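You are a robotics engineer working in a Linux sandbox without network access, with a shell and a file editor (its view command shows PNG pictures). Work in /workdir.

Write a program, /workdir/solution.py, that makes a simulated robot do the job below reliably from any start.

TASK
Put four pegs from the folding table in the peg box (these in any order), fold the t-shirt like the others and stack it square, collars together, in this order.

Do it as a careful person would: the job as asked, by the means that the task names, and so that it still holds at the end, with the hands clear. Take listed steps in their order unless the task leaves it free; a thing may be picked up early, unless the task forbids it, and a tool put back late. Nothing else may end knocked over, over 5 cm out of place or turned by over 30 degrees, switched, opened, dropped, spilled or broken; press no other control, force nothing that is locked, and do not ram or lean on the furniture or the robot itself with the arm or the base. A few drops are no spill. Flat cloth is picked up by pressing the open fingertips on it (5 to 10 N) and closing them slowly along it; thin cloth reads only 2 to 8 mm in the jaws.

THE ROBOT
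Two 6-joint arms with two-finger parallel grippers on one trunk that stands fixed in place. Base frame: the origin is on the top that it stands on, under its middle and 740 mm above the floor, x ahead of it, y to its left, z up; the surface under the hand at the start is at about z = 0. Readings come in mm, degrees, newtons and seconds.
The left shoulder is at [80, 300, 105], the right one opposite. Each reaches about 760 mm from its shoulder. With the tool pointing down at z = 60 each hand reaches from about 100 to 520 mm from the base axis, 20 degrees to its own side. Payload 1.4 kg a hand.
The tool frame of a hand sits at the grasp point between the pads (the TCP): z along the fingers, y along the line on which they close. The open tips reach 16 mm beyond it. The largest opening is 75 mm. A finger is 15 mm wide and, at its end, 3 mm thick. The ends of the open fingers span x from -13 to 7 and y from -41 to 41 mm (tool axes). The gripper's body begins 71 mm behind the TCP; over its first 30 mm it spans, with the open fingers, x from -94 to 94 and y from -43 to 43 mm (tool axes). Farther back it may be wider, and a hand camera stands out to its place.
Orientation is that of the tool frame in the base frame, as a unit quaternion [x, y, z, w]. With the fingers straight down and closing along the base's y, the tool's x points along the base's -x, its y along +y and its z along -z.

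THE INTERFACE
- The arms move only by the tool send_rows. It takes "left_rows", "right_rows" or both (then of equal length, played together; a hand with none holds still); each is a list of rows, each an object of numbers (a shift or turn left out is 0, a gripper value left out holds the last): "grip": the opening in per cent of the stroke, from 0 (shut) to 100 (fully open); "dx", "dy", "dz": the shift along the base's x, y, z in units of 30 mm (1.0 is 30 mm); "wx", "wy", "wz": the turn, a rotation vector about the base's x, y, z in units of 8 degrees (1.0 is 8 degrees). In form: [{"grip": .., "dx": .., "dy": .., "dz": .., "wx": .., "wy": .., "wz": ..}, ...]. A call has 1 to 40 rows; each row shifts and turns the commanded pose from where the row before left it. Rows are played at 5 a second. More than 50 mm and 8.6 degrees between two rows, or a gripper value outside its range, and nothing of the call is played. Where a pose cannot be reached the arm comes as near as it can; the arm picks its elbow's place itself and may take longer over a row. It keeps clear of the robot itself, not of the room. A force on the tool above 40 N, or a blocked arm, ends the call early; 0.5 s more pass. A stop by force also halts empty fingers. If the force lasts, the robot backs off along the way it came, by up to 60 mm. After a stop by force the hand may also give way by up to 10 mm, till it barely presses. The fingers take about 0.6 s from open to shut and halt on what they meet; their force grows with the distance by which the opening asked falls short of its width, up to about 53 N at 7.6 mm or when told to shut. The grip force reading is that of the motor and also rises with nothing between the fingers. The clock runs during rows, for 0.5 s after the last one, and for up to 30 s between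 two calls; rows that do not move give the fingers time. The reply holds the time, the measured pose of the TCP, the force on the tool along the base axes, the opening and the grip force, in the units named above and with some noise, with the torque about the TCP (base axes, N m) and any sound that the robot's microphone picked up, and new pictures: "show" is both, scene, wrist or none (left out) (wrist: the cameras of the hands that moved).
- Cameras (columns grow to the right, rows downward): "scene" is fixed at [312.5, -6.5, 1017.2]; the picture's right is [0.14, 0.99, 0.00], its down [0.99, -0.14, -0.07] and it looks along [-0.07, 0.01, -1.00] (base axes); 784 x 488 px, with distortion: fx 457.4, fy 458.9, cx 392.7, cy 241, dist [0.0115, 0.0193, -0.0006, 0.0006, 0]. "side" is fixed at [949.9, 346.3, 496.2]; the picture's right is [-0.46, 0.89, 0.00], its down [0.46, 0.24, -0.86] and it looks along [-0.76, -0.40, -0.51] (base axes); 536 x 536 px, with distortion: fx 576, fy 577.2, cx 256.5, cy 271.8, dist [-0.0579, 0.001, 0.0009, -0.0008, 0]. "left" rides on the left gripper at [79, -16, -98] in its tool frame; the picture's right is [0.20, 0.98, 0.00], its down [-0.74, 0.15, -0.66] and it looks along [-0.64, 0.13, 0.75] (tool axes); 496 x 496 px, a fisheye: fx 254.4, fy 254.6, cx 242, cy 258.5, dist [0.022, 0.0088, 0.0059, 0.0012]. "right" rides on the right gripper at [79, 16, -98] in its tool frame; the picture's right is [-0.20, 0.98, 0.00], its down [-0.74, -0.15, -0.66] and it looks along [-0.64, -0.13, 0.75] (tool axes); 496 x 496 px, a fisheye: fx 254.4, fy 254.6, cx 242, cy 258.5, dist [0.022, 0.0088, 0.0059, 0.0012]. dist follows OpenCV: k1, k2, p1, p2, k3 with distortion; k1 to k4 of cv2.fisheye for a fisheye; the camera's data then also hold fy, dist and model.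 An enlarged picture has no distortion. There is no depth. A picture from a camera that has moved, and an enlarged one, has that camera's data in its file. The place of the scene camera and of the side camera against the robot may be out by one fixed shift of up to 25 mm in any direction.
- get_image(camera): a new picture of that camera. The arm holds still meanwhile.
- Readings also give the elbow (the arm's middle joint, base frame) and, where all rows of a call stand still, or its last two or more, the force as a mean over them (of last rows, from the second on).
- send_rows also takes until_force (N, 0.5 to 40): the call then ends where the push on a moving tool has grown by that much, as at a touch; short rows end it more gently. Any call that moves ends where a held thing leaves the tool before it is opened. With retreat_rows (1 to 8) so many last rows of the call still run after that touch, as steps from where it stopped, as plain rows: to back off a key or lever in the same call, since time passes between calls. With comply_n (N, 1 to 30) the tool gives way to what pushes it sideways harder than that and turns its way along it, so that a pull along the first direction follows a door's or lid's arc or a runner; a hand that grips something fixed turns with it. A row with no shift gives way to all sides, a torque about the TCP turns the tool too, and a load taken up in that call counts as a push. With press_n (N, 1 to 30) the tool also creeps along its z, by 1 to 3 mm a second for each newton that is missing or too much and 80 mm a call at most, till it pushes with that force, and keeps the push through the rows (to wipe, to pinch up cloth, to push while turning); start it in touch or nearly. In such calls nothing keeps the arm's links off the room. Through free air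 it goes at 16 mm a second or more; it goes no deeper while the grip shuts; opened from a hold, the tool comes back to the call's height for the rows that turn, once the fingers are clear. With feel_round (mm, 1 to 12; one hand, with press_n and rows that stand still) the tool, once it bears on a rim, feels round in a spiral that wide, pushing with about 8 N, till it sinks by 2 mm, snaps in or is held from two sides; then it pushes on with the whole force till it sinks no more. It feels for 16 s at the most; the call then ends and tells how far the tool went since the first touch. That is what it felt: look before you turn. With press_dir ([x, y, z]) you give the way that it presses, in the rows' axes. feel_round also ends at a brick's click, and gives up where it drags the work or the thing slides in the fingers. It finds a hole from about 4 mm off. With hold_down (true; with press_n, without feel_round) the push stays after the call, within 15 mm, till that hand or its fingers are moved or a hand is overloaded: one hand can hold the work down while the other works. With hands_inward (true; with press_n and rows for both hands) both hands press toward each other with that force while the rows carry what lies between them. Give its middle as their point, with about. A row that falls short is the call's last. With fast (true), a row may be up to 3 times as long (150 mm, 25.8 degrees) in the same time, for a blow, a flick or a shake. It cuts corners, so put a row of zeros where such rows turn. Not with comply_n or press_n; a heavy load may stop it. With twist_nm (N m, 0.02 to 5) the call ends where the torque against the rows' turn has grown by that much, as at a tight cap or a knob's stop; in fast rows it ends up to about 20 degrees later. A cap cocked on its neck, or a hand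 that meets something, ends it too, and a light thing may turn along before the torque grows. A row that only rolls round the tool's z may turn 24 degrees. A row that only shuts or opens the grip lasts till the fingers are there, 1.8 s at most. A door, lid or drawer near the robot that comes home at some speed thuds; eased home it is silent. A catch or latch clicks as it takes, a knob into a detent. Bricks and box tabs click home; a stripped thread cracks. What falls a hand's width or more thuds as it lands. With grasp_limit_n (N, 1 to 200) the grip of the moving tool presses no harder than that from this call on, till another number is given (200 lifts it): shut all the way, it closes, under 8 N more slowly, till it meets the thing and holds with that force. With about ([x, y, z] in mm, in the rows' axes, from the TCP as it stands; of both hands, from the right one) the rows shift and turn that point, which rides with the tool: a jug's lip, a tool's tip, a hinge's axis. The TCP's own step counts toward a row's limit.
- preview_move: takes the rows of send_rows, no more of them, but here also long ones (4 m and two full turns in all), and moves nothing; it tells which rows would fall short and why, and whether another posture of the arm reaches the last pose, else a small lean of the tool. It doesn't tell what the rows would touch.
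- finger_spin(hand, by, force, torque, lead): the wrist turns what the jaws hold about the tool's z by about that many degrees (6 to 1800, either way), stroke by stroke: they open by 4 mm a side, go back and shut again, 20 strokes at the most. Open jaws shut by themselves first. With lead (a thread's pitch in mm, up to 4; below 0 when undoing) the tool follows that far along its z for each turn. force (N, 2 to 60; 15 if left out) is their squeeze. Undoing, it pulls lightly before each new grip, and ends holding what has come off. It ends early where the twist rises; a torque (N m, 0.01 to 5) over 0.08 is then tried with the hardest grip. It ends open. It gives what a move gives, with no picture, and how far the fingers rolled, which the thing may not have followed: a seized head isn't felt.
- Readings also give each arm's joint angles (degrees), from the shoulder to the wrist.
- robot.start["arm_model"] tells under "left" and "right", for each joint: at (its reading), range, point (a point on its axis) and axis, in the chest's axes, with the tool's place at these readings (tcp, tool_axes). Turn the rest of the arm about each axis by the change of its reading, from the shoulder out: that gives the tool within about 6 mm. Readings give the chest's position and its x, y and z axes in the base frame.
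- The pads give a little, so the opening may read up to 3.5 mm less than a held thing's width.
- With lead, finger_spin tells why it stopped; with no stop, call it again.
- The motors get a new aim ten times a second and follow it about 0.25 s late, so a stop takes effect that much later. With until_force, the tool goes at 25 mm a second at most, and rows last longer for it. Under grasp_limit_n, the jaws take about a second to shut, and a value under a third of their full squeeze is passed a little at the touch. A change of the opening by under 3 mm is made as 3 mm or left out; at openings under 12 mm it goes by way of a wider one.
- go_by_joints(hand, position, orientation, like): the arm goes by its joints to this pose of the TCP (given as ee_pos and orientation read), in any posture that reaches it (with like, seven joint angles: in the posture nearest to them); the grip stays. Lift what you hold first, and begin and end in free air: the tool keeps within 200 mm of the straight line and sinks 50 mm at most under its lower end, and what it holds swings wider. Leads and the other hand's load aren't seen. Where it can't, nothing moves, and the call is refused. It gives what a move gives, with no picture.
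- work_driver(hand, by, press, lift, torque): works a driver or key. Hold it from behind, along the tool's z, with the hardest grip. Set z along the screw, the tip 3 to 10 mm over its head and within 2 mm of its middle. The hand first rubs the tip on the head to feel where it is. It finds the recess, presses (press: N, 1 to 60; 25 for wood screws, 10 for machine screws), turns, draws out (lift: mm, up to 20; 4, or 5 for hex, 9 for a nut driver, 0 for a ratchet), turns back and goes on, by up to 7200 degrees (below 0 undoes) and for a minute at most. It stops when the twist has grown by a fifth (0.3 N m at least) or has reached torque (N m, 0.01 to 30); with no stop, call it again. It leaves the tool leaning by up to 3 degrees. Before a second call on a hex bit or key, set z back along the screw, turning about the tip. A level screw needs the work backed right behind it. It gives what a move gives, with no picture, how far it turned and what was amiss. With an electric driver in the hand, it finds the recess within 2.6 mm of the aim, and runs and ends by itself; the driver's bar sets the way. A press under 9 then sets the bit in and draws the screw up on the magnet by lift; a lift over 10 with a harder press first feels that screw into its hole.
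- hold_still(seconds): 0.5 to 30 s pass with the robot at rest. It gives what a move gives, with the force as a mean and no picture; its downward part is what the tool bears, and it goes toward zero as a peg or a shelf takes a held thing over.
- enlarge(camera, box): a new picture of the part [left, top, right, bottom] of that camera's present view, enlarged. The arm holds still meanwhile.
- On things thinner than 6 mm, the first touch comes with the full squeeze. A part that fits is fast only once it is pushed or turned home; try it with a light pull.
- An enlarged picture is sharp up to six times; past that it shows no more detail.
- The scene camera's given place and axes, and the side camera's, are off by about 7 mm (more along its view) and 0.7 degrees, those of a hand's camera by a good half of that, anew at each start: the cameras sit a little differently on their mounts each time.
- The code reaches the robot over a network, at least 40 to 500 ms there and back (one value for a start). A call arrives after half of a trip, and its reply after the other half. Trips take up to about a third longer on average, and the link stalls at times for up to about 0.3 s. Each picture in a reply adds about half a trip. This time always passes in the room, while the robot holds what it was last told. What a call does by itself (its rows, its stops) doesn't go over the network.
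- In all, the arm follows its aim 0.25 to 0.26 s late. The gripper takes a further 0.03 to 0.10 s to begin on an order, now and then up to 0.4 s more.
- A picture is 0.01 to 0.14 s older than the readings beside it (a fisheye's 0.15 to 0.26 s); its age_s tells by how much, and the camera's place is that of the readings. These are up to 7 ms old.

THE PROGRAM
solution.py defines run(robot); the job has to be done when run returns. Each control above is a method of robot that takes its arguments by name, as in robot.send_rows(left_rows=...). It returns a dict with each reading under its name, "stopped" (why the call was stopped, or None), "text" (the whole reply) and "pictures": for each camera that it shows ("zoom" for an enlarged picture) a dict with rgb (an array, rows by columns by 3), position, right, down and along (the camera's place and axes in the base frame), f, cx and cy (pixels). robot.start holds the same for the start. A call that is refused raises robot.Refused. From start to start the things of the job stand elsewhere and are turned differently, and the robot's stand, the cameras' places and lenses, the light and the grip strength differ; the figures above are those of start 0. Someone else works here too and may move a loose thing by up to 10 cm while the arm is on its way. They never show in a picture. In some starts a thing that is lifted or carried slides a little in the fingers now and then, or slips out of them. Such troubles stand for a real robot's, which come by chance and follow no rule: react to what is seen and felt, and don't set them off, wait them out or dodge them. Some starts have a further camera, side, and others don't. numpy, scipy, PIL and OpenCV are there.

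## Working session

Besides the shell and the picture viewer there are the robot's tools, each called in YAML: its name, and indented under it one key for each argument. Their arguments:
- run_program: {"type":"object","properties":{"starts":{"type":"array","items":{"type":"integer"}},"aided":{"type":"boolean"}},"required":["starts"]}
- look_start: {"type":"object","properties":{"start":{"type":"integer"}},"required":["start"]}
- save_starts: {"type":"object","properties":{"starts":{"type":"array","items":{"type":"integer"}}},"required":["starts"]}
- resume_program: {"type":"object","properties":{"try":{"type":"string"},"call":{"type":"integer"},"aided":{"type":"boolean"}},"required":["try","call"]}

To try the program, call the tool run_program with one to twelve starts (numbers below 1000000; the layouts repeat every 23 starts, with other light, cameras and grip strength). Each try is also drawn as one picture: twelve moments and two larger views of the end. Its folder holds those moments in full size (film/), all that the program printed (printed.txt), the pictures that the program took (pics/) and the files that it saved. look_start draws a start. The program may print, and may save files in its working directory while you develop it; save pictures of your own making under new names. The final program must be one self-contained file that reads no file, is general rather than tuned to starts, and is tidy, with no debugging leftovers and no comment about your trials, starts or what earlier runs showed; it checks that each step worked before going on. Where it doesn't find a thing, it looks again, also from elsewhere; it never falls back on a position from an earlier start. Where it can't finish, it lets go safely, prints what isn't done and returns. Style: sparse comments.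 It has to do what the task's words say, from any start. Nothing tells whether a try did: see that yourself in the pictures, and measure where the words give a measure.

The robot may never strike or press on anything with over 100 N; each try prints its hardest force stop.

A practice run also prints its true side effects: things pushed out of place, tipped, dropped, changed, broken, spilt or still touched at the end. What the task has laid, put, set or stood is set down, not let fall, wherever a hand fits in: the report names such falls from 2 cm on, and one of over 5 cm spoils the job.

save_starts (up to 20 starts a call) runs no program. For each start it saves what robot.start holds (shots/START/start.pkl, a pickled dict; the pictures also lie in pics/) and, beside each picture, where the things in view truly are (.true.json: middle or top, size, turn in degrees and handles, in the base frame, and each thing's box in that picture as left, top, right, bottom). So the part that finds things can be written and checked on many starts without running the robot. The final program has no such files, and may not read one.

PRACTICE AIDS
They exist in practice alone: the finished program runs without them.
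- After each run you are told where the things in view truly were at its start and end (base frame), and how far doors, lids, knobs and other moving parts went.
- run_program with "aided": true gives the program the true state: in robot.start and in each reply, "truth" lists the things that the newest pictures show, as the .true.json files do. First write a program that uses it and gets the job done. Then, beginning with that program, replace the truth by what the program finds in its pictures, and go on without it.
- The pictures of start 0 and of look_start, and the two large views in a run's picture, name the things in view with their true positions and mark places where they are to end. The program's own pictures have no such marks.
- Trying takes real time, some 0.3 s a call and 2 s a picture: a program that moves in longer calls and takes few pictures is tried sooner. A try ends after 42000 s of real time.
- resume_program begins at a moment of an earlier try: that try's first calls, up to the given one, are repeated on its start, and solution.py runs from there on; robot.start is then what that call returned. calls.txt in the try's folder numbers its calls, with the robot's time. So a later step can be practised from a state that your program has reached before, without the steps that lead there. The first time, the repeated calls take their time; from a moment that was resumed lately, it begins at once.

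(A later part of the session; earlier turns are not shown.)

```bash
cd /workdir; ls; wc -l src/*.py; cat build.sh
```

```text
__pycache__
build.sh
old
pics
runs
shots
sim
solution.py
src
src_009
src_010
src_011
src_015
src_016
src_017
src_018
src_019
src_021
start0
tmp
   262 src/a_kin.py
   212 src/b_rig.py
   208 src/c_view.py
   147 src/d_things.py
    75 src/devlog.py
   314 src/e_pegs.py
    37 src/exp10.py
    23 src/exp11.py
    12 src/exp12.py
    21 src/exp13.py
    14 src/exp5.py
    51 src/exp6.py
    62 src/exp7.py
    59 src/exp8.py
    33 src/exp9.py
   129 src/f_shirt.py
   358 src/g_cloth.py
   117 src/h_fold.py
   241 src/i_pile.py
   146 src/j_stack.py
    27 src/z_run.py
  2548 total
#!/bin/bash
# usage: build.sh expN  |  build.sh final
cd /workdir
if [ "$1" = final ]; then cat src/[a-j]_*.py src/z_run.py | grep -v '# dev$' > solution.py
else cat src/[a-j]_*.py src/z_run.py src/devlog.py src/$1.py > solution.py; fi
python3 -m py_compile solution.py && wc -l solution.py
```

```bash
cd /workdir; cat src/g_cloth.py
```

```text
JAW = 35.0
SPREAD_WIDE = np.array([(320, 160), (90, 160), (50, 250), (0, 250), (0, -250), (50, -250), (90, -160), (320, -160), (320, 160)], float)
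TURNS = (0, 20, -20, 40, -40, 65, -65, 90)


class Spoilt(Exception):
    """A move with the cloth went wrong; the shirt has to be looked at anew."""


class Missed(Spoilt):
    """The cloth was not taken hold of, and lies as it did."""


def closing_way(w, toward):
    """The level direction in which the jaws close, on the side of a given direction."""
    line = unit(attitude(w)[:2, 1])
    return line * math.copysign(1, line @ toward)


class Cloth:
    """Seeing, pinching and laying the shirt. The stage tells how it was laid last, and held by which points."""

    def __init__(self, bench):
        self.bench, self.rig = bench, bench.rig
        self.frame = self.laid = self.choose_frame(bench.pile)[1]
        self.stage, self.held = 'heap', {}
        self.print_shows = False
        self.misses = 0

    def choose_frame(self, pile):
        """(cost, frame) where the spread shirt lies clear of pile, table edge and trunk, and within reach of both hands."""
        bench, arms = self.bench, self.rig.arms
        room = depth_in(bench.table & ~filled(rectangle(*pile)) & (GRID[..., 0] > 85))
        seen = View(self.rig.robot.start['pictures']['scene']).moved(self.rig.scene_error).plan()[1].astype(np.float32)
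        shirt, swept = along(SHIRT, 30), along(np.array([(90, 240), (400, 200), (460, 0), (400, -200), (90, -240)], float), 30)

        def cost(frame):
            excess = [2 * (20 - sample(room, frame(shirt)).min()), -sample(room, frame(swept)).min()]
            for hand, arm in arms.items():
                side = SIDE[hand]
                across = frame(40, -140 * side)
                pole = abs(arm.base @ way(heading(across - arm.base) + 90))
                excess += [1.5 * (168 - arm.span(frame(5, 146 * side))), 0.4 * (arm.span(across) - 480), 2 * (120 - pole),
                           0.4 * (arm.span(frame(330, -50 * side)) - 540), 0.7 * (arm.span(frame(470, 140 * side)) - 590)]
            unseen = 1 - sample(seen, frame(shirt)).mean()
            return np.sum(np.maximum(excess, 0) ** 2) + 3 * abs(frame.head) + 0.3 * dist(frame.origin, (132, 0)) + 600 * unseen

        frames = [Frame((x, y), head) for x in range(108, 190, 8) for y in range(-90, 61, 10) for head in range(-30, 31, 5)]
        best = min(frames, key=cost)
        note('frame', best.origin, best.head, cost(best))  # dev
        return cost(best), best

    def place(self, shape, holds):
        """The frame near the working frame in which a shape lies clear on the table, and the hands have room at their holds."""
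        arms, points = self.rig.arms, np.array([point for _, point in holds], float)
        off_pile, off_edge = depth_in(~filled(rectangle(*self.bench.pile))), depth_in(self.bench.table & (GRID[..., 0] > 85))

        def cost(frame):
            spans = np.array([arms[hand].span(frame(point)) for hand, point in holds])
            excess = np.r_[2 * (20 - sample(off_pile, frame(shape)).min()), 3 * (55 - sample(off_pile, frame(points))),
                           15 - sample(off_edge, frame(shape)).min(), 1.6 * (32 - sample(off_edge, frame(points))), 2 * (190 - spans), spans - 580]
            return np.sum(np.maximum(excess, 0) ** 2) + 3 * abs(frame.head - self.frame.head) + 0.5 * dist(frame.origin, self.frame.origin)

        shifts = itertools.product(range(-45, 140, 15), range(-140, 61, 20), range(-24, 25, 6))
        best = min((Frame(self.frame(s, u), self.frame.head + turn) for s, u, turn in shifts), key=cost)
        note('place', best, cost(best))  # dev
        return best

    def see(self, z=4.0):
        """The shirt's mask on the table, pieced together from as many pictures as it takes."""
        view = self.bench.look(self.frame([(-30, -300), (-30, 300), (500, 300), (500, -300)]))
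        cloth, white, known = np.zeros((3, *GRID.shape[:2]), bool)
        spots = [np.array(spot, float) for spot in SEARCH_SPOTS]
        for attempt in range(10):
            if view is not None:
                shown, pale, seen = cloth_in(view, self.bench.table, z)
                seen = grown(seen, -4)
                cloth |= shown & seen & ~known
                white |= pale & seen & ~known
                known |= seen
            mask = ndimage.binary_fill_holes(largest(cloth))
            cut = grown(mask, 6) & ~known & self.bench.table
            if mask.sum() > 3000 and (cut.sum() < 15 or attempt > 4):
                self.print_shows = (white & mask).sum() > 100
                note('mask', np.packbits(mask))  # dev
                return mask
            if attempt == 0:
                view = self.rig.scene_view()
            else:
                view = self.rig.peek(GRID[largest(cut)].mean(0) if mask.sum() > 500 and cut.any() else spots.pop(0), 130)
        raise Failed('the t-shirt was not found')

    def footprint(self, mask):
        """A heap's mask less the table that it merely hides from the scene camera."""
        centre = GRID[mask].mean(0)
        behind = heading(centre - self.rig.robot.start['pictures']['scene']['position'][:2])
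        for turn in (0, 100, -100, 180):
            if loose_end(mask)[1] >= 24:
                break
            view = self.rig.peek(centre + 110 * way(behind + turn), 110)
            if view is not None:
                shown, _, seen = cloth_in(view, self.bench.table)
                carved = largest(mask & (grown(shown, 2) | ~grown(seen, -4)))
                mask = ndimage.binary_fill_holes(carved) if carved.sum() > 0.6 * mask.sum() else mask
        return mask

    def pinches(self, hand, p, closing, strictness=0.3, height=None):
        """(cost, waypoint) of the ways to pinch at p, closing as nearly as may be along a heading."""
        height = self.bench.ground(p) if height is None else height
        return [(0.6 * cost + strictness * abs(turn), w - np.r_[15 * attitude(w)[:2, 2], 0, 0, 0, 0]) for turn in TURNS
                for cost, w in self.bench.grips(hand, p, closing + turn, JAW, height, (0, 6, -6, 12, -12))]

    def tip_pinches(self, hand, mask, tip):
        into = inward(mask, tip)
        return self.pinches(hand, tip + (18 + 4 * self.misses) * into, heading(into))

    def hem_pinches(self, hand, mask, corner, other, across):
        """Pinches for a corner of the hem, closing across the hem or along it."""
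        hem = Frame(corner, heading(other - corner))
        side = np.sign(hem.of(GRID[mask])[:, 1].mean())
        s, u = hem.of(outline(mask)).T * [[1], [side]]
        start = s[(u > 8) & (u < 30)].min(initial=10)
        edge = u[np.abs(s - start - 30) < 10].min(initial=10)
        spot = hem(start + 19 + 3 * across, side * (edge + 9 + 4 * (across + self.misses)))
        return self.pinches(hand, spot, hem.head + 90 * across, 0.8)

    def shortlist(self, hand, options, onward):
        """(cost, path, spheres) of a hand's cheapest pinches that differ and that keep the arm clear."""
        arm, kept, attitudes = self.rig.arms[hand], [], []
        for cost, w in sorted(options, key=lambda option: option[0]):
            R = attitude(w)
            if len(kept) < 30 and all(np.sum(R * other) < 1 + 2 * math.cos(math.radians(9)) for other in attitudes):
                attitudes.append(R)
                path = [raised(w, w[2] + 55), w] + onward(hand, w)
                spheres = arm.sweep(path + [raised(path[-1], path[-1][2] + 55)])
                tips, (low, high) = fingertips(w, JAW)[:, :2], self.bench.limits
                room = min(arm.room(spheres), (tips - low).min(), (high - tips).min(),
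                           self.bench.headroom(hand, w, JAW), self.bench.headroom(hand, path[-1], 26))
                kept += [(cost + 3 * max(0, 8 + 4 * self.misses - room), path, spheres)] if room > -3 else []
        return kept

    def choose(self, options, onward=lambda hand, w: []):
        """The paths, from above the pinch on, of the best pinches that the hands can make together; else None."""
        def cost(both):
            gap = gaps_between(both[0][2], both[1][2]).min() if len(both) > 1 else 99
            return sum(option[0] for option in both) + 0.7 * max(0, 32 - gap) + 3 * max(0, 16 - gap) + 6 * max(0, 4 - gap)

        lists = [self.shortlist(hand, found, onward) for hand, found in options.items()]
        ranked, refused = [(cost(both), both) for both in itertools.product(*lists)], []
        for _ in range(min(14, len(ranked))):
            _, both = min(ranked, key=lambda r: r[0] + 12 * sum(option is other for option in r[1] for other in refused))
            ranked = [r for r in ranked if r[1] is not both]
            paths = {hand: option[1] for hand, option in zip(options, both)}
            note('try', cost(both), [option[0] for option in both])  # dev
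            if self.rig.can_follow({h: [p[0], raised(p[1], p[1][2] - 14), *p[1:], raised(p[-1], p[-1][2] + 30)] for h, p in paths.items()}):
                return paths
            refused += both
        return None

    def press_and_close(self, grips, creep, effort):
        rig, jaw = self.rig, JAW + 6 * effort
        depths = {h: np.interp(rig.arms[h].span(w), (180, 400, 600), (6, 11, 17)) * (1 + 0.3 * effort) for h, w in grips.items()}
        if not rig.move({h: [raised(w, w[2] + 24), raised(w, w[2] - depths[h])] for h, w in grips.items()}, [150, 62], opening=jaw):
            return False
        lacking = {h: np.clip(depths[h] - 1 - (rig.pos(h)[2] - rig.aim[h][2]), 0, 8) for h in grips}
        note('lacking', effort, lacking, {h: rig.pos(h) - w[:3] for h, w in grips.items()})  # dev
        rows = {h: [rig.here(h, rig.aim[h][2] - lacking[h] + wiggle, share * creep[h] if creep else (0, 0))
                    for share, wiggle in ((0, -1.2), (0.3, 0), (0.55, -1.2), (0.8, 0), (1, -1.2))] for h in grips}
        return rig.play(rows, {1: 0.77 * jaw, 2: 0.55 * jaw, 3: 12, 4: 0})

    def pinch(self, paths, creep=None):
        """Presses the open fingertips on the cloth and closes them slowly, shifting by creep meanwhile; an empty hand tries harder."""
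        rig = self.rig
        note('pinch', {hand: path[1] for hand, path in paths.items()})  # dev
        rig.park([hand for hand in HANDS if hand not in paths])
        if not rig.travel({hand: path[0] for hand, path in paths.items()}, opening=JAW):
            self.miss('the arms did not get to the cloth')
        for effort in range(3):
            empty = {hand: path[1] for hand, path in paths.items() if not (effort and self.holding([hand]))}
            if not self.press_and_close(empty, creep, effort):
                break
            if self.holding(paths):
                self.stage, self.misses = 'heap', 0
                return
        self.let_go(paths)
        self.miss('a pinch came up empty')

    def miss(self, why):
        self.misses = min(self.misses + 1, 3)
        raise Missed(why)

    def holding(self, hands):
        return all(0.4 < self.rig.width(hand) < 20 for hand in hands)

    def let_go(self, hands, shifts=None, speed=20):
        rig, shifts = self.rig, shifts or dict.fromkeys(hands, (0, 0))
        rig.move({h: [rig.here(h, rig.aim[h][2] + rise, shifts[h]) for rise in (0, 20, 55)] for h in hands},
                 speed=[speed, 60, 200], opening=[26, None, None])

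    def carry(self, paths, speed=230.0, **options):
        """Moves the held cloth; after a slip or a stop one hand lays it out."""
        if self.rig.move(paths, speed, **options) and self.holding(paths):
            return
        note('carry failed', self.rig.last['text'][:200])  # dev
        held = [hand for hand in paths if self.holding([hand])]
        for hand in paths:
            if hand not in held[:1]:
                self.let_go([hand])
                self.rig.park([hand])
        if held:
            self.set_down(held[0])
        raise Spoilt('the cloth slipped or the arm was stopped')

    def set_down(self, hand):
        self.draw_out(hand, hand, 'rough')

    def over(self, hand, p, z, yaw=None):
        az = self.rig.arms[hand].radial(p)
        return waypoint(p, z, az if yaw is None else az + np.clip(yaw - az, -95, 95))

    def draw_out(self, hand, side, stage):
        """Lifts the shirt clear and lays it out long, with the held point toward a side."""
        rig = self.rig
        start, end = np.array([(55, -190), (345, 235)] if hand == side else [(345, -220), (95, 210)]) * (1, SIDE[side])
        line = rectangle((start + end) / 2, heading(end - start), 320, 130)
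        start, end = self.place(along(line[[0, 1, 2, 3, 0]], 40), [(hand, end), (side, end), (OTHER[side], start)])([start, end])
        here = rig.aim[hand]
        rig.move({hand: [raised(here, max(here[2], 130)), self.over(hand, (here[:2] * 3 + start) / 4, max(here[2], 400)),
                         self.over(hand, start, 560)]}, 320)
        if self.holding([hand]):
            rig.move({hand: [self.over(hand, start, 520), self.over(hand, end + 0.06 * (start - end), 50), self.over(hand, end, 24)]},
                     [230, 230, 110])
        if self.holding([hand]):
            self.stage, self.held = stage, {side: end}
        self.let_go([hand])

    def lay_line(self, mask, tip, side, stage='line'):
        options = {hand: self.tip_pinches(hand, mask, tip) for hand in HANDS}
        for hand in sorted(HANDS, key=lambda h: min((cost for cost, _ in options[h]), default=999)):
            paths = self.choose({hand: options[hand]})
            if paths:
                self.pinch(paths)
                return self.draw_out(hand, side, stage)
        self.stage = 'heap'
        raise Spoilt('the tip is out of reach')

    def lay_pair(self, mask, tips, stage):
        """Hangs the shirt taut from two tips and lays it toward the trunk."""
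        rig, frame = self.rig, self.frame
        drop, step, widest, near = (410, 12, 300, 25) if stage == 'hem' else (345, 24, 480, 0)
        across = stage == 'hem' and self.stage != 'hem'
        if stage != 'hem':
            frame = self.place(along(SPREAD_WIDE, 40), [(h, (s, u * SIDE[h])) for h in HANDS for s, u in ((0, 235), (295, 135))])
        turn = wrap(frame.head + 90 - heading(tips['left'] - tips['right']))

        def holding_out(hand, w, gap, s, z):
            return self.over(hand, frame(s, SIDE[hand] * gap / 2), z, w[3] + turn)

        options = {hand: self.hem_pinches(hand, mask, tips[hand], tips[OTHER[hand]], across) if stage == 'hem'
                   else self.tip_pinches(hand, mask, tips[hand]) for hand in HANDS}
        paths = self.choose(options, lambda hand, w: [raised(w, 120), holding_out(hand, w, widest - 10, 290, drop + 60),
                                                      holding_out(hand, w, widest - 10, near + 25, 70)]) or self.choose(options)
        if paths is None:
            side = min(HANDS, key=lambda hand: np.abs(self.frame.of(tips[hand]) - (200, 0)).max())
            return self.lay_line(mask, tips[side], side)
        middle = GRID[mask].mean(0)
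        self.pinch(paths, {h: (JAW / 2 - 2) * closing_way(p[1], middle - p[1][:2]) for h, p in paths.items()} if across else None)
        grips = dict(rig.aim)
        gap, sweep = dist(grips['left'][:2], grips['right'][:2]) - 10, 20 * across

        def both(s, z):
            return {h: holding_out(h, grips[h], gap, s, z) for h in HANDS}

        def fits(s, z):
            spheres = {h: rig.arms[h].sweep(w) for h, w in both(s, z).items()}
            return gaps_between(*spheres.values()).min() > 8 and all(
                rig.arms[h].fitted(w) is not None and rig.arms[h].room(spheres[h]) > 4 for h, w in both(s, z).items())

        self.carry({h: [rig.here(h, 120), both(290, drop + 60)[h]] for h in HANDS}, 300)
        slack = gap - dist(rig.pos('left'), rig.pos('right'))
        while gap + step < widest:
            gap += step
            self.carry(both(290, drop + 60))
            lag = gap - dist(rig.pos('left'), rig.pos('right')) - slack
            note('stretch', gap, lag, slack)  # dev
            if lag > 7:
                gap -= lag
                break
        near = next((s for s in range(near, 120, 5) if fits(s, 22) and fits(s - sweep, 22)), near + 40)
        far = next((s for s in range(near + drop + 90, 200, -5) if fits(s, drop + 25)), 200)
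        note('lay', gap, near, far)  # dev
        stations = (far, drop + 25), (near + 45, 50), (near, 22)
        self.carry({h: [both(*station)[h] for station in stations] for h in HANDS}, [260, 230, 110])
        self.let_go(HANDS, {h: (-sweep, 0 if across else 14 * SIDE[h]) @ frame.axes for h in HANDS}, 34 + sweep / 2)
        self.stage, self.held, self.laid = stage, {h: w[:2] for h, w in both(near, 0).items()}, frame

    def held_tip(self, mask, side, away):
        """The tip of the outline by which the shirt was held on a side."""
        rim = outline(mask)
        offsets = np.linalg.norm(rim - self.held[side], axis=1)
        close = rim[offsets < offsets.min() + 35]
        return close[np.argmax(np.linalg.norm(close - away, axis=1))]

    def open_further(self, mask):
        """One step from a heap by way of a line, the diagonal and the sleeves to a shirt laid by its hem."""
        if self.stage == 'heap':
            mask = self.footprint(mask)
            tip, lobe = loose_end(mask)
            note('lobe', tip, lobe)  # dev
            return self.lay_line(mask, tip, 'right', 'line' if lobe >= 17 else 'rough')
        if self.stage in ('rough', 'line'):
            side, = self.held
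            tip = farthest(mask, self.held[side])
            if self.stage == 'rough':
                return self.lay_line(mask, tip, OTHER[side])
            return self.lay_pair(mask, {side: self.held_tip(mask, side, tip), OTHER[side]: tip}, 'diagonal')
        hem = find_hem(mask, self.laid.head + 180, 9 if self.stage == 'sleeves' else 5)
        if hem:
            lead = (hem[1] - hem[2]) @ self.frame.axes[1]
            swap = self.print_shows if abs(lead) < 130 else lead < 0
            return self.lay_pair(mask, dict(zip(HANDS, hem[:0:-1] if swap else hem[1:])), 'hem')
        rim = outline(mask)
        tip = rim[np.argmax(self.laid.of(rim)[:, 0])]
        side = max(HANDS, key=lambda hand: dist(self.held[hand], tip))
        if self.stage == 'sleeves':
            return self.lay_line(mask, tip, OTHER[side])
        if self.print_shows:
            return self.lay_line(mask, tip, side)
        return self.lay_pair(mask, {side: self.held_tip(mask, side, tip), OTHER[side]: tip}, 'sleeves')

    def spread(self):
        """Opens the shirt out on its front, with the collar away from the trunk. Returns its mask and hem frame."""
        repeats = 0
        for _ in range(24):
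            mask = self.see()
            note('stage', self.stage, self.print_shows)  # dev
            try:
                if self.stage != 'hem':
                    self.open_further(mask)
                    continue
                if not self.print_shows:
                    fit = register(mask, self.frame, body_pattern())
                    note('open', flaws(mask, fit), fit.origin, fit.head)  # dev
                    limits = np.array([18, 12, 16]) + repeats * np.array([3, 15, 12])
                    if (flaws(mask, fit) < limits).all() and dist(fit.origin, self.frame.origin) < 60 and abs(fit.head - self.frame.head) < 25:
                        return mask, fit
                    repeats += 1
                    hem = find_hem(mask, self.frame.head, 12.5)
                    if hem and abs(wrap(hem[0].head - self.frame.head)) < 30 and repeats % 3:
                        self.lay_pair(mask, dict(zip(HANDS, hem[1:])), 'hem')
                        continue
                corner = self.held_tip(mask, 'left' if self.print_shows else 'right', self.frame(200, 0))
                self.lay_line(mask, corner, 'right')
            except Spoilt as trouble:
                note('spoilt', trouble)  # dev
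        raise Failed('the t-shirt could not be spread out')
```

```bash
cd /workdir; cat src/h_fold.py
```

```text
class Folder(Cloth):
    """Folds the spread shirt like those on the pile: both sides in, then the collar over onto the hem."""

    def __init__(self, bench):
        super().__init__(bench)
        self.size = np.array(bench.pile[2:]) + (3, 2)
        self.patience = 2

    def expect(self, excess, what):
        """Gives up a fold that is beyond a limit; after a few such, only one that is far beyond it."""
        note('expect', what, excess)  # dev
        if excess > (0 if self.patience > 0 else 15):
            self.patience -= 1
            raise Spoilt(what)

    def insist(self, step):
        """Repeats a step for as long as its pinch comes up empty and the shirt stays as it was."""
        for _ in range(3):
            with contextlib.suppress(Missed):
                return step()
        raise Spoilt('the cloth could not be pinched')

    def turn_over(self, options, line, insides, thickness, sweep):
        """Carries a flap across a fold line, given as a frame that heads the way the flap goes."""
        def creep(hand, w):
            return (JAW / 2 - 2) * closing_way(w, insides[hand])

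        def arc(hand, w):
            s, u = line.of(w[:2] + creep(hand, w))
            path = [waypoint(line(s * math.cos(a) - thickness * a / math.pi, u),
                             w[2] + (14 - 0.62 * s) * math.sin(a) + (thickness + 4) * a / math.pi, w[3], w[4:])
                    for a in np.radians((30, 65, 100, 135, 160, 180))]
            end = self.rig.arms[hand].within(path[-1])
            return path[:-1] + [raised(end, thickness + 4 + tip_drop(end, 26))]

        paths = self.choose(options, arc)
        if paths is None:
            self.miss('the flap is out of reach')
        self.pinch(paths, {h: creep(h, path[1]) for h, path in paths.items()})
        self.carry({h: path[2:] for h, path in paths.items()}, [130, 190, 190, 190, 150, 90], rest=1)
        note('turned', {h: self.rig.pos(h) - p[-1][:3] for h, p in paths.items()})  # dev
        self.let_go(paths, dict.fromkeys(paths, sweep * line.axes[0]), 20 + sweep)

    def fold_side(self, mask, hem, hand, offsets):
        """Folds a side in along the line that lies so far from the middle at the hem and at the sleeve."""
        side, rim = SIDE[hand], outline(mask)
        s, u = hem.of(rim).T * [[1], [side]]
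        sleeve = rim[np.argmax(np.where(s > 240, u - 0.15 * np.abs(s - 345), -999))]
        into, inset = inward(mask, sleeve), 17 + 4 * self.misses
        corner = hem(s[(u > 90) & (u < 125)].min() + 17, side * (np.percentile(u[(s < 110) & (u > 120)], 70) - inset))
        ends = hem([(20, side * offsets[0]), (345, side * offsets[1])])
        line = Frame(ends[0], heading(ends[1] - ends[0]) - 90 * side)
        options = {hand: self.pinches(hand, sleeve + (inset + 2) * into, line.head, 0.6),
                   OTHER[hand]: self.pinches(OTHER[hand], corner, line.head, 0.6)}
        self.turn_over(options, line, {hand: into, OTHER[hand]: way(hem.head - 45 * side)}, 6, 9)

    def fold_sides(self):
        half = self.size[1] / 2
        offsets = half + np.array([-12.0, -1.0])
        mask, hem = self.spread()

        def first():
            nonlocal mask, hem
            if self.misses:
                mask = self.see()
                hem = register(mask, hem, body_pattern())
            self.fold_side(mask, hem, 'left', offsets)

        self.insist(first)
        pattern = hem.of(outline(mask))[::3]

        def second():
            mask = self.see()
            fit = register(mask, hem, pattern[(pattern[:, 0] > 40) & (pattern[:, 1] < 50)])
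            off = edges(mask, fit, (110, 170, 230, 290, 350))[0] - half - (-7, -5, -3, -3, -5)
            note('left folded', fit, off)  # dev
            self.expect(max(np.abs(off).max() - 20, fit.of(GRID[mask])[:, 1].max() - half - 24), 'the left side is not folded straight')
            self.fold_side(mask, fit, 'right', offsets - 0.6 * np.clip([off[:2].mean(), off[2:].mean()], -14, 14))

        self.insist(second)
        return hem.head

    def end_pinches(self, mask, frame, turn, inset, offset, height=0.0):
        """Pinches for both corners of the far end of a strip or a packet."""
        s, u = frame.of(outline(mask)).T
        middle, options = np.mean(np.percentile(u[s > s.max() - 130], (3, 97))), {}
        for hand in HANDS:
            across = middle + offset * SIDE[hand]
            end = s[np.abs(u - across - 8 * SIDE[hand]) < 6].max(initial=s.max() - 50)
            options[hand] = self.pinches(hand, frame(end - inset - 4 * self.misses, across), frame.head + turn * SIDE[hand], 1.2, height)
        return options

    def fold_collar(self, head):
        mask = self.see()
        centre, yaw, long, _ = measure_packet(mask)
        head += wrap(yaw - head, 180)
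        strip = Frame(centre + long / 2 * way(head), head)
        left, right = edges(mask, strip, (-320, -260, -200, -140, -80))
        note('strip', strip, long, left, right)  # dev
        self.expect(max(np.abs(left - right - self.size[1])[2:].max() - 22, np.ptp(strip.of(GRID[mask])[:, 1]) - self.size[1] - 32,
                        abs(long - SHIRT_LENGTH - 8) - 40), 'the sides are not folded straight')
        line = Frame(strip(-self.size[0] - 12, 0), head + 180)
        self.turn_over(self.end_pinches(mask, strip, 45, 14, 72), line, {h: way(head - 135 * SIDE[h]) for h in HANDS}, 12, 25)
        return head

    def untidiness(self, packet):
        return max(np.abs(packet.size - self.size).max() - 20, packet.bulge - 15, 100 * (0.88 - packet.fill))

    def fold(self):
        """Returns the folded shirt's mask and the heading of its fold."""
        head = self.fold_sides()
        head = self.insist(lambda: self.fold_collar(head))
        mask = self.see(8.0)
        self.expect(self.untidiness(Packet(mask, head)) - 10, 'the collar is not folded over straight')
        return mask, head
```

```bash
cd /workdir; cat src/i_pile.py src/j_stack.py src/z_run.py
```

```text
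def spin(deg):
    return np.exp(1j * np.radians(deg))


def level(z):
    """Complex numbers as points of the table."""
    return np.stack([np.real(z), np.imag(z)], -1)


def fingertip(arm, p, yaw, lean):
    """The waypoint that has the shut fingertips skim the table at p; a far-reaching arm is soft and has to bear down."""
    w = waypoint(p, 0, yaw, lean)
    w[:3] = at(p - 14 * attitude(w)[:2, 2], np.interp(arm.span(p), (300, 480, 660), (4, 0, -15)) + tip_drop(w, 0))
    return w


class Pile:
    """The pile of folded shirts, which a fingertip pushes into reach of both hands and back. Its frame heads for the fold."""

    def __init__(self, bench):
        self.bench, self.rig = bench, bench.rig
        centre, collar, self.length, self.width = bench.pile
        self.home = self.rest = self.frame = Frame(centre, wrap(collar + 180))
        self.top, self.bias = PILE_TOP, np.zeros(3)
        self.note_cloth(np.zeros(GRID.shape[:2], bool))
        self.sides, self.slants, self.turns, self.lengths, backs, asides = np.array(list(self.strokes())).T
        self.contacts = spin(self.sides) * (1j * asides - backs) - 9 * (self.sides % 180 > 0)

    def strokes(self):
        """Pushes on a side that move the pile along an arc: the slanted force's lever sets the bend."""
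        for side, slant, bend, length in itertools.product((0, 90, 180, 270), (0, -9, 9), (0, -0.15, 0.15, -0.3, 0.3), (25, 55, 95, 145)):
            back = (self.width if side % 180 else self.length) / 2 - 1
            aside = -(math.radians(bend) * 72 ** 2 + back * way(slant)[1]) / way(slant)[0]
            if abs(aside) < 62 and abs(bend) * length < 30:
                yield side, slant, bend * length, length, back, aside

    def note_cloth(self, mask):
        self.cloth, self.free = mask, depth_in(self.bench.table & ~mask)
        self.space = depth_in((self.bench.table | np.roll(self.bench.table, 22, 0)) & ~mask)

    def mask(self, view):
        table = self.bench.table
        if self.top > PILE_TOP:
            return shirt_mask(view, table, PILE_TOP + 4)
        mask = pile_mask(view, table)[0]
        if mask.sum() * CELL ** 2 > 1.15 * self.length * self.width:
            mask = largest(mask & (sample(table, view.place[:2] + (GRID - view.place[:2]) / (1 - PILE_TOP / view.place[2])) > 0.5))
        return mask

    def locate(self, before=None):
        """Measures where the pile lies, given where it is expected and where it was."""
        loaded, known = self.top > PILE_TOP, [self.frame, before or self.frame]
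        spots = [known[0].origin, known[1].origin, self.home.origin]
        view = self.bench.look()
        for radius in (150, 200, 170, 220, 170, 220, 0):
            mask = self.mask(view) if view else None
            if view and mask.sum() > 6000 and (grown(mask, 6) & ~view.plan(PILE_TOP)[1]).sum() < 60:
                centre, yaw, length, width = measure_packet(mask)
                note('pile at', centre, yaw, length, width, self.frame)  # dev
                if dist((length, width), (self.length, self.width)) < (60 if loaded else 18):
                    guess = min(known, key=lambda frame: dist(frame.origin, centre)).head
                    head = guess + wrap(yaw - guess, 90 if loaded else 180) - self.bias[2]
                    self.frame = Frame(Frame(centre, head)(-self.bias[:2]), head)
                    self.bench.pile = self.frame.origin, head + 180, self.length, self.width
                    return
            if radius:
                spots = [GRID[mask].mean(0)] + spots if view and mask.sum() > 2500 else spots
                view = self.rig.peek(spots[0], radius)
                spots = spots[1:] + spots[:1]
        raise Failed('the pile was lost from sight')

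    def showing(self, view, cover):
        """How far the pile reaches beyond its supposed place, if it shows past the fold of the shirt that covers it."""
        bright, _, blue, _ = tints(view, PILE_TOP)
        stations = np.arange(-150.0, 150.0)

        def profile(image, middle=0, half=40):
            band = np.dstack(np.meshgrid(stations + self.length / 2, np.linspace(middle - half, middle + half, 11)))
            return np.median(sample(image.astype(np.float32), self.frame(band)), 0)

        beyond = stations > stations[profile(cover) > 0.5].max(initial=-150)
        beside = max(0, *(np.median(profile(bright - blue, side * 135, 15)[beyond][:14]) for side in (1, -1)))
        yellow = profile(bright - blue)[beyond] - beside
        peak = yellow[:14].argmax()
        ended = yellow[peak:] < yellow[peak] / 2
        return stations[beyond][peak + ended.argmax()] if yellow[peak] > 0.2 and ended.any() else None

    def follow(self, cover):
        """Notes how far the pile has been drawn along by the shirt laid on it."""
        ahead, view = self.frame(self.length / 2 + 30, 0), self.bench.look()
        if not view.plan(PILE_TOP)[1][filled(rectangle(ahead, self.frame.head, 80, 240))].all():
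            view = self.rig.peek(ahead, 140) or view
        shift = self.showing(view, cover)
        note('showing', shift)  # dev
        if shift is not None:
            self.frame = Frame(self.frame(shift, 0), self.frame.head)
            self.bench.pile = self.frame.origin, self.frame.head + 180, self.length, self.width

    def load(self):
        """Notes how the outline has changed with the shirt on top."""
        frame, self.top = self.frame, PILE_TOP + 22
        self.note_cloth(np.zeros_like(self.cloth))
        self.locate()
        self.frame, self.bias = frame, np.r_[frame.of(self.frame.origin), self.frame.head - frame.head]

    def room(self, centre, head):
        """How far the pile stays off the table's edge and the cloth, at poses with complex centres."""
        ring = along(rectangle(np.zeros(2), 0, self.length, self.width)[[0, 1, 2, 3, 0]], 55) @ (1, 1j)
        return sample(self.space, level(centre[..., None] + spin(head)[..., None] * ring)).min(-1)

    def pushed(self, centre, head, share=1.0):
        """The poses to which a share of each stroke leads."""
        turns = share * self.turns
        return centre + share * self.lengths * spin(head + self.sides + self.slants + turns / 2), head + turns

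    def strain(self, centre, head):
        """How far each stroke's contact lies beyond what each arm reaches with ease."""
        tip, ahead = centre + spin(head) * self.contacts, spin(head + self.sides)
        reaches = (735, 720, 690, 660, 620, 580, 470, 380) if self.top == PILE_TOP else (735, 715, 680, 635, 570, 490, 420, 360)
        strains = []
        for arm in self.rig.arms.values():
            out = tip - complex(*arm.base)
            reach = np.interp(np.abs(np.angle(ahead / out, deg=True)), (60, 75, 90, 105, 120, 135, 150, 180), reaches)
            strains.append(np.max([np.abs(out) - reach, 200 - np.abs(out), 230 - np.abs(tip), -5 * (62 + arm.side * np.angle(out, deg=True)),
                                   2 * (70 - arm.off_fence(level(tip - 60 * ahead)))], 0))
        return np.array(strains)

    def plan(self, excesses):
        """The strokes that begin the best series of pushes to a pose where no excess is left, the best first."""
        centre, head, spent = np.array([[complex(*self.frame.origin)]]), np.array([[self.frame.head]]), np.zeros((1, 1))
        first = np.arange(len(self.sides))[None]
        ratings = np.full(first.size, np.inf)

        def lack(*pose):
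            return 1.5 * np.maximum(np.array(excesses(*pose)) + 14, 0).sum(0)

        idle = lack(centre, head).item()
        for _ in range(6):
            end = self.pushed(centre, head)
            strain = np.maximum(self.strain(centre, head), self.strain(*end)).min(0)
            landing = sample(self.free, level(centre + spin(head) * (self.contacts - 36 * spin(self.sides))))
            spent = spent + 10 + 0.02 * self.lengths + 0.08 * (np.abs(self.turns) + np.abs(self.slants)) + np.interp(strain, (-30, 0, 30, 300), (0, 4, 60, 9000))
            spent = spent + 3 * np.maximum(10 - np.minimum(self.room(*end), self.room(*self.pushed(centre, head, 0.5))), 0) + np.maximum(15 - landing, 0)
            spent = spent + 0.0015 * self.lengths ** 2 * (end[0].real > 640)
            total = (spent + lack(*end)).ravel()
            first = np.broadcast_to(first, spent.shape).ravel()
            np.minimum.at(ratings, first, total)
            order = np.argsort(total)[:6000]
            cells = np.c_[level(end[0].ravel()[order]) // 22, end[1].ravel()[order] // 9]
            kept = order[np.sort(np.unique(cells, axis=0, return_index=True)[1])[:150]]
            centre, head, spent, first = (values.ravel()[kept, None] for values in (*end, spent, first))
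        note('plan', np.sort(ratings)[:3])  # dev
        return [stroke for stroke in np.argsort(ratings)[:25] if ratings[stroke] < idle + 8]

    def clearance(self, hand, w, frame):
        """How far the gripper stays off the table, the cloth on it and the pile."""
        points = self.rig.arms[hand].shell(raised(w, tip_drop(w, 0)))
        beside = (np.abs(frame.of(points[:, :2])) - (self.length / 2 - 6, self.width / 2 - 6)).max(1)
        return min((points[:, 2] - 2 - 20 * sample(self.cloth, points)).min(), np.maximum(beside, points[:, 2] - self.top - 3).min())

    def pushers(self, hand, contacts, frames):
        """(cost, hand, path) of the ways to lead the fingertips through contacts, which head the way of the push."""
        arm = self.rig.arms[hand]
        for ahead, roll in itertools.product((8, 22, 35), range(-120, 121, 30)):
            path = []
            for contact in contacts:
                az = arm.radial(contact.origin)
                ways = (fingertip(arm, contact.origin, az + roll, ahead * contact.axes[0] + extra * way(az)) for extra in sorted(range(-30, 70, 5), key=abs))
                path += itertools.islice((w for w in ways if arm.margin(w) > 3.5), 1)
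            room = min(self.clearance(hand, *pair) for pair in zip(path, frames)) if len(path) == len(contacts) else -99
            if room > -2:
                lean = max(math.hypot(*w[4:]) for w in path)
                yield 0.5 * lean + 14 * (ahead < 20) - 3 * min(room, 10) + 0.02 * abs(roll) + 3 * max(0, 8 - arm.room(arm.sweep(path))), hand, path

    def land(self, hand, w):
        """Brings the fingertips down to the table, where they meet only the bottom shirt; returns whether they got there."""
        rig = self.rig
        rig.move({hand: [raised(w, 50), w]}, speed=[170, 80], rest=1)
        for _ in range(3):
            height = rig.pos(hand)[2] - tip_drop(w, 0)
            note('floor', height)  # dev
            if height < 6:
                break
            rig.move({hand: rig.here(hand, rig.aim[hand][2] - min(height - 2, 8))}, speed=40, rest=1)
        return height < 10

    def push(self, stroke):
        """Makes a stroke with a fingertip on the bottom shirt; returns whether an arm can."""
        rig, start = self.rig, (complex(*self.frame.origin), self.frame.head)
        shares, gaps = np.array([(0, 0, 0.33, 0.67, 1, 1), (36, 10, 0, 0, 0, 20)])
        slips = 0.012 * self.slants[stroke] * self.lengths[stroke] * shares
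        frames = [Frame(level(centres[stroke]), heads[stroke]) for centres, heads in (self.pushed(*start, share) for share in shares)]
        contacts = [Frame(f(level(self.contacts[stroke] + offset * spin(self.sides[stroke]))), f.head + self.sides[stroke])
                    for f, offset in zip(frames, 1j * slips - gaps)]
        able = [hand for hand, strain in zip(HANDS, self.strain(*start)[:, stroke]) if strain < 40]
        for _, hand, path in sorted((o for h in able for o in self.pushers(h, contacts, frames)), key=lambda o: o[0])[:6:2]:
            if rig.can_follow({hand: [raised(path[0], 110)] + path}):
                note('push', hand, self.sides[stroke], self.slants[stroke], self.turns[stroke], self.lengths[stroke], self.frame, frames[-1], path[1], path[-2])  # dev
                rig.park([OTHER[hand]])
                rig.travel({hand: raised(path[0], 110)}, opening=0)
                if self.land(hand, path[0]) and (
                        rig.move({hand: path[1:-1]}, speed=[70, 100, 100, 100], rest=1)
                        or rig.move({hand: [rig.here(hand, rig.pos(hand)[2] + 5), raised(path[-2], path[-2][2] + 7)]}, speed=70, rest=1)):
                    self.frame = frames[-1]
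                note('pushed', rig.pos(hand) - rig.aim[hand][:3], rig.pos(hand)[2] - tip_drop(path[-2], 0))  # dev
                back = rig.here(hand, shift=path[-1][:2] - path[-2][:2])
                rig.move({hand: [raised(back, back[2] + 15), raised(back, 150)]}, speed=[100, 230])
                return True
        return False

    def slide(self, excesses):
        """Pushes the pile till none of the excesses of its pose is above zero. Returns the largest that is left."""
        for pushes in itertools.count():
            before = self.frame
            left = np.max(excesses(np.array([complex(*before.origin)]), np.array([before.head])))
            note('left', left)  # dev
            if left < 2.5 * max(0, pushes - 3) or pushes == 12 or not any(map(self.push, self.plan(excesses))):
                return left
            self.locate(before)

    def slide_to(self, goal):
        return self.slide(lambda centre, head: [np.abs(centre - complex(*goal.origin)) - 20, 2 * (np.abs(head - goal.head) - 11)])

    def lies_at(self, goal):
        return dist(self.frame.origin, goal.origin) < 40 and abs(self.frame.head - goal.head) < 22

    def go_home(self):
        if self.frame is not self.home:
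            self.locate()
            self.slide_to(self.home)
        if not self.lies_at(self.home):
            raise Failed('the pile is not back in its place')

    def out_of_line(self, packet, centre, head):
        """By how much a pose of the pile keeps both hands from drawing a packet, given by its frame, straight onto it."""
        bearing = np.angle(centre - complex(*packet.origin), deg=True)
        excesses = [17 - self.room(centre, head), 4 * (np.abs(bearing - packet.head) - 11), 4 * (np.abs(bearing - head) - 11)]
        folds = [centre + spin(head) * complex(self.length / 2 - 15, 70 * SIDE[hand]) - complex(*arm.base) for hand, arm in self.rig.arms.items()]
        return excesses + [np.abs(fold) - 620 for fold in folds]


RAMP = 48.0


class Stacker(Folder):
    """Brings the folded shirt onto the pile."""

    def __init__(self, bench):
        super().__init__(bench)
        self.pile = Pile(bench)

    def clear_space(self):
        """Pushes the pile aside where it leaves too little room to spread the shirt."""
        pile = self.pile
        pile.locate()
        pile.home = pile.rest = pile.frame
        options = []
        for shift in (0, 50, 75, 100, 125):
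            centre = pile.home.origin + (0, math.copysign(shift, pile.home.origin[1]))
            if shift == 0 or pile.room(np.array(complex(*centre)), np.array(pile.home.head)) > 12:
                options.append((self.choose_frame((centre, *self.bench.pile[1:]))[0] + 120 * (shift > 0) + shift, shift, centre))
        _, shift, centre = min(options)
        if shift:
            pile.rest = Frame(centre, pile.home.head)
            pile.note_cloth(grown(self.see(20.0), 4))
            pile.slide_to(pile.rest)
            pile.rest = pile.frame
        self.frame = self.laid = self.choose_frame(self.bench.pile)[1]

    def set_down(self, hand):
        """With the pile in the working space, the shirt is left as a heap next to the trunk."""
        if self.pile.lies_at(self.pile.rest):
            return super().set_down(hand)
        here = self.rig.aim[hand]
        self.rig.move({hand: [raised(here, max(here[2], 130)), self.over(hand, (here[:2] + self.frame(100, 0)) / 2, 450),
                              self.over(hand, self.frame(100, 0), 520), self.over(hand, self.frame(100, 0), 70)]}, 260)
        self.let_go([hand])

    def station(self, hand, w, source, frame, z):
        """The waypoint that has a hand's fingertips, which pinched at w, at a height when the packet has moved from source to frame."""
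        arm = self.rig.arms[hand]
        fit = arm.within(raised(moved(w, (source.origin, source.head), (frame.origin, frame.head)), z + 8))
        return arm.within(raised(fit - np.r_[10 * attitude(fit)[:2, 2], 0, 0, 0, 0], z + tip_drop(fit, 4)))

    def transfer(self, mask, packet, base):
        """Draws the packet by its fold up a ramp, so that it hardly drags on the pile, and lays it down about its collar end."""
        pile, long = self.pile, np.clip(packet.size[0], 212, 240)
        source = Frame(packet.frame(packet.size[0] / 2, 0), packet.frame.head)
        goal = Frame(pile.frame(long / 2 + 19, 0), pile.frame.head)
        start, aside = goal.of(source.origin)
        ramp = [(radius * way(slope) + (-long, PILE_TOP + 8)) for radius, slope in (
            (43, 120), (100, RAMP + 16), (long - 38, RAMP), (long - 32, 0.62 * RAMP), (long - 20, 0.28 * RAMP), (long, 0.5))]
        ramp = [(start - 0.2 * base, base + 38)] + [point for point in ramp[:2] if point[0] > start] + ramp[2:]
        shares = np.r_[np.interp([s for s, _ in ramp[:-4]], (start, max(ramp[-4][0] - 25, start + 1)), (1, 0)), 0, 0, 0, 0]
        stations = [(Frame(goal(s, share * aside), goal.head + share * (source.head - goal.head)), z) for (s, z), share in zip(ramp, shares)]

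        def creep(w):
            return 14 * closing_way(w, -source.axes[0])

        def course(hand, w):
            held = w + np.r_[creep(w) + 15 * attitude(w)[:2, 2], 0, 0, 0, 0]
            return [self.station(hand, held, source, *station) for station in stations]

        paths = self.choose(self.end_pinches(mask, packet.frame, 0, 16, 70, base), course)
        if paths is None:
            self.miss('the pile is out of reach')
        self.pinch(paths, {h: creep(path[1]) for h, path in paths.items()})
        self.carry({h: path[2:] for h, path in paths.items()}, [130] + [180] * (len(stations) - 2) + [130], rest=1)
        note('laid', RAMP, {h: self.rig.pos(h) - p[-1][:3] for h, p in paths.items()})  # dev
        self.let_go(paths, dict.fromkeys(paths, 9 * goal.axes[0]))

    def misfit(self, packet):
        """How far the packet's edges lie from the pile's, at the worst corner."""
        corners = self.pile.frame.of(rectangle(packet.frame.origin, packet.frame.head, *packet.size))
        return np.abs(corners - rectangle(np.zeros(2), 0, self.pile.length, self.pile.width)).max()

    def see_stacked(self):
        """The shirt's mask and rectangle on the pile, whose place is corrected where it shows beyond the fold."""
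        mask = self.see(PILE_TOP + 6)
        packet = Packet(mask, self.pile.frame.head)
        self.pile.follow(mask)
        note('on pile', self.pile.frame, self.pile.frame.of(packet.frame.origin), packet.frame.head - self.pile.frame.head, self.untidiness(packet), self.misfit(packet))  # dev
        record(self, 'on pile', self.pile.frame.origin)  # dev
        return mask, packet

    def lay_on_pile(self, head):
        pile = self.pile

        def fetch():
            mask = self.see(8.0)
            self.transfer(mask, Packet(mask, head), 0.0)

        self.insist(fetch)
        for attempt in range(3):
            mask, packet = self.see_stacked()
            short = pile.length / 2 - pile.frame.of(packet.frame(packet.size[0] / 2, 0))[0]
            if attempt == 2 or short + max(packet.size[0] - pile.length, 0) / 2 < 19:
                break
            with contextlib.suppress(Missed):
                self.transfer(mask, packet, PILE_TOP)
        self.expect(max(self.untidiness(packet), self.misfit(packet) - 20) - 6, 'the t-shirt does not lie square on the pile')
        pile.load()

    def make_room(self):
        """Takes a spoilt shirt off the pile and pushes the pile away, so that the shirt can be spread again."""
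        pile = self.pile
        for _ in range(4):
            mask = self.see(20.0)
            lying_on = grown(mask, -14) & filled(rectangle(pile.frame.origin, pile.frame.head, pile.length, pile.width))
            if lying_on.sum() < 20:
                break
            spot = min(GRID[lying_on], key=lambda p: dist(p, pile.frame.origin))
            for hand in sorted(HANDS, key=lambda h: self.rig.arms[h].span(spot)):
                paths = self.choose({hand: self.pinches(hand, spot, pile.frame.head, 0.1)})
                if paths:
                    with contextlib.suppress(Spoilt):
                        self.pinch(paths)
                        self.set_down(hand)
                    break
        pile.note_cloth(grown(mask, 4))
        pile.locate()
        pile.slide_to(pile.rest)
        pile.rest = pile.frame

    def stack(self):
        pile = self.pile
        self.clear_space()
        for _ in range(7):
            try:
                mask, head = self.fold()
                pile.note_cloth(grown(mask, 4))
                pile.locate()
                if pile.slide(functools.partial(pile.out_of_line, Packet(mask, head).frame)) > 50:
                    raise Failed('the pile could not be brought within reach')
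                return self.lay_on_pile(head)
            except (Spoilt, *MISREADINGS):
                note('SPOILT', repr(__import__('sys').exc_info()[1]))  # dev
                if not pile.lies_at(pile.rest):
                    self.make_room()
        raise Failed('the t-shirt could not be folded and stacked neatly')

    def inspect(self):
        _, packet = self.see_stacked()
        if max(self.untidiness(packet), self.misfit(packet) - 20) > 8:
            raise Failed('the t-shirt does not lie square on the pile')


def run(robot):
    rig = Rig(robot)
    bench = Bench(rig)
    undone = []

    def attempt(step, what):
        try:
            step()
            return True
        except (Failed, robot.Refused, *MISREADINGS) as trouble:
            note('FAILED', what, __import__('traceback').format_exc()[-700:])  # dev
            undone.append(f'{what} ({trouble})')
            with contextlib.suppress(robot.Refused):
                rig.put_down()
            return False

    if (attempt(bench.survey, 'pegs and t-shirt') and attempt(bench.stow_pegs, 'pegs and t-shirt')
            and attempt(bench.clear_box, 't-shirt')):
        stacker = Stacker(bench)
        stacked = attempt(stacker.stack, 't-shirt')
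        if attempt(stacker.pile.go_home, 'putting the pile back') and stacked:
            attempt(stacker.inspect, 't-shirt')
    attempt(bench.restore_box, 'putting the box back')
    attempt(rig.park, 'moving the hands clear')
    print('Not done: ' + '; '.join(undone) if undone else 'Done.')
```

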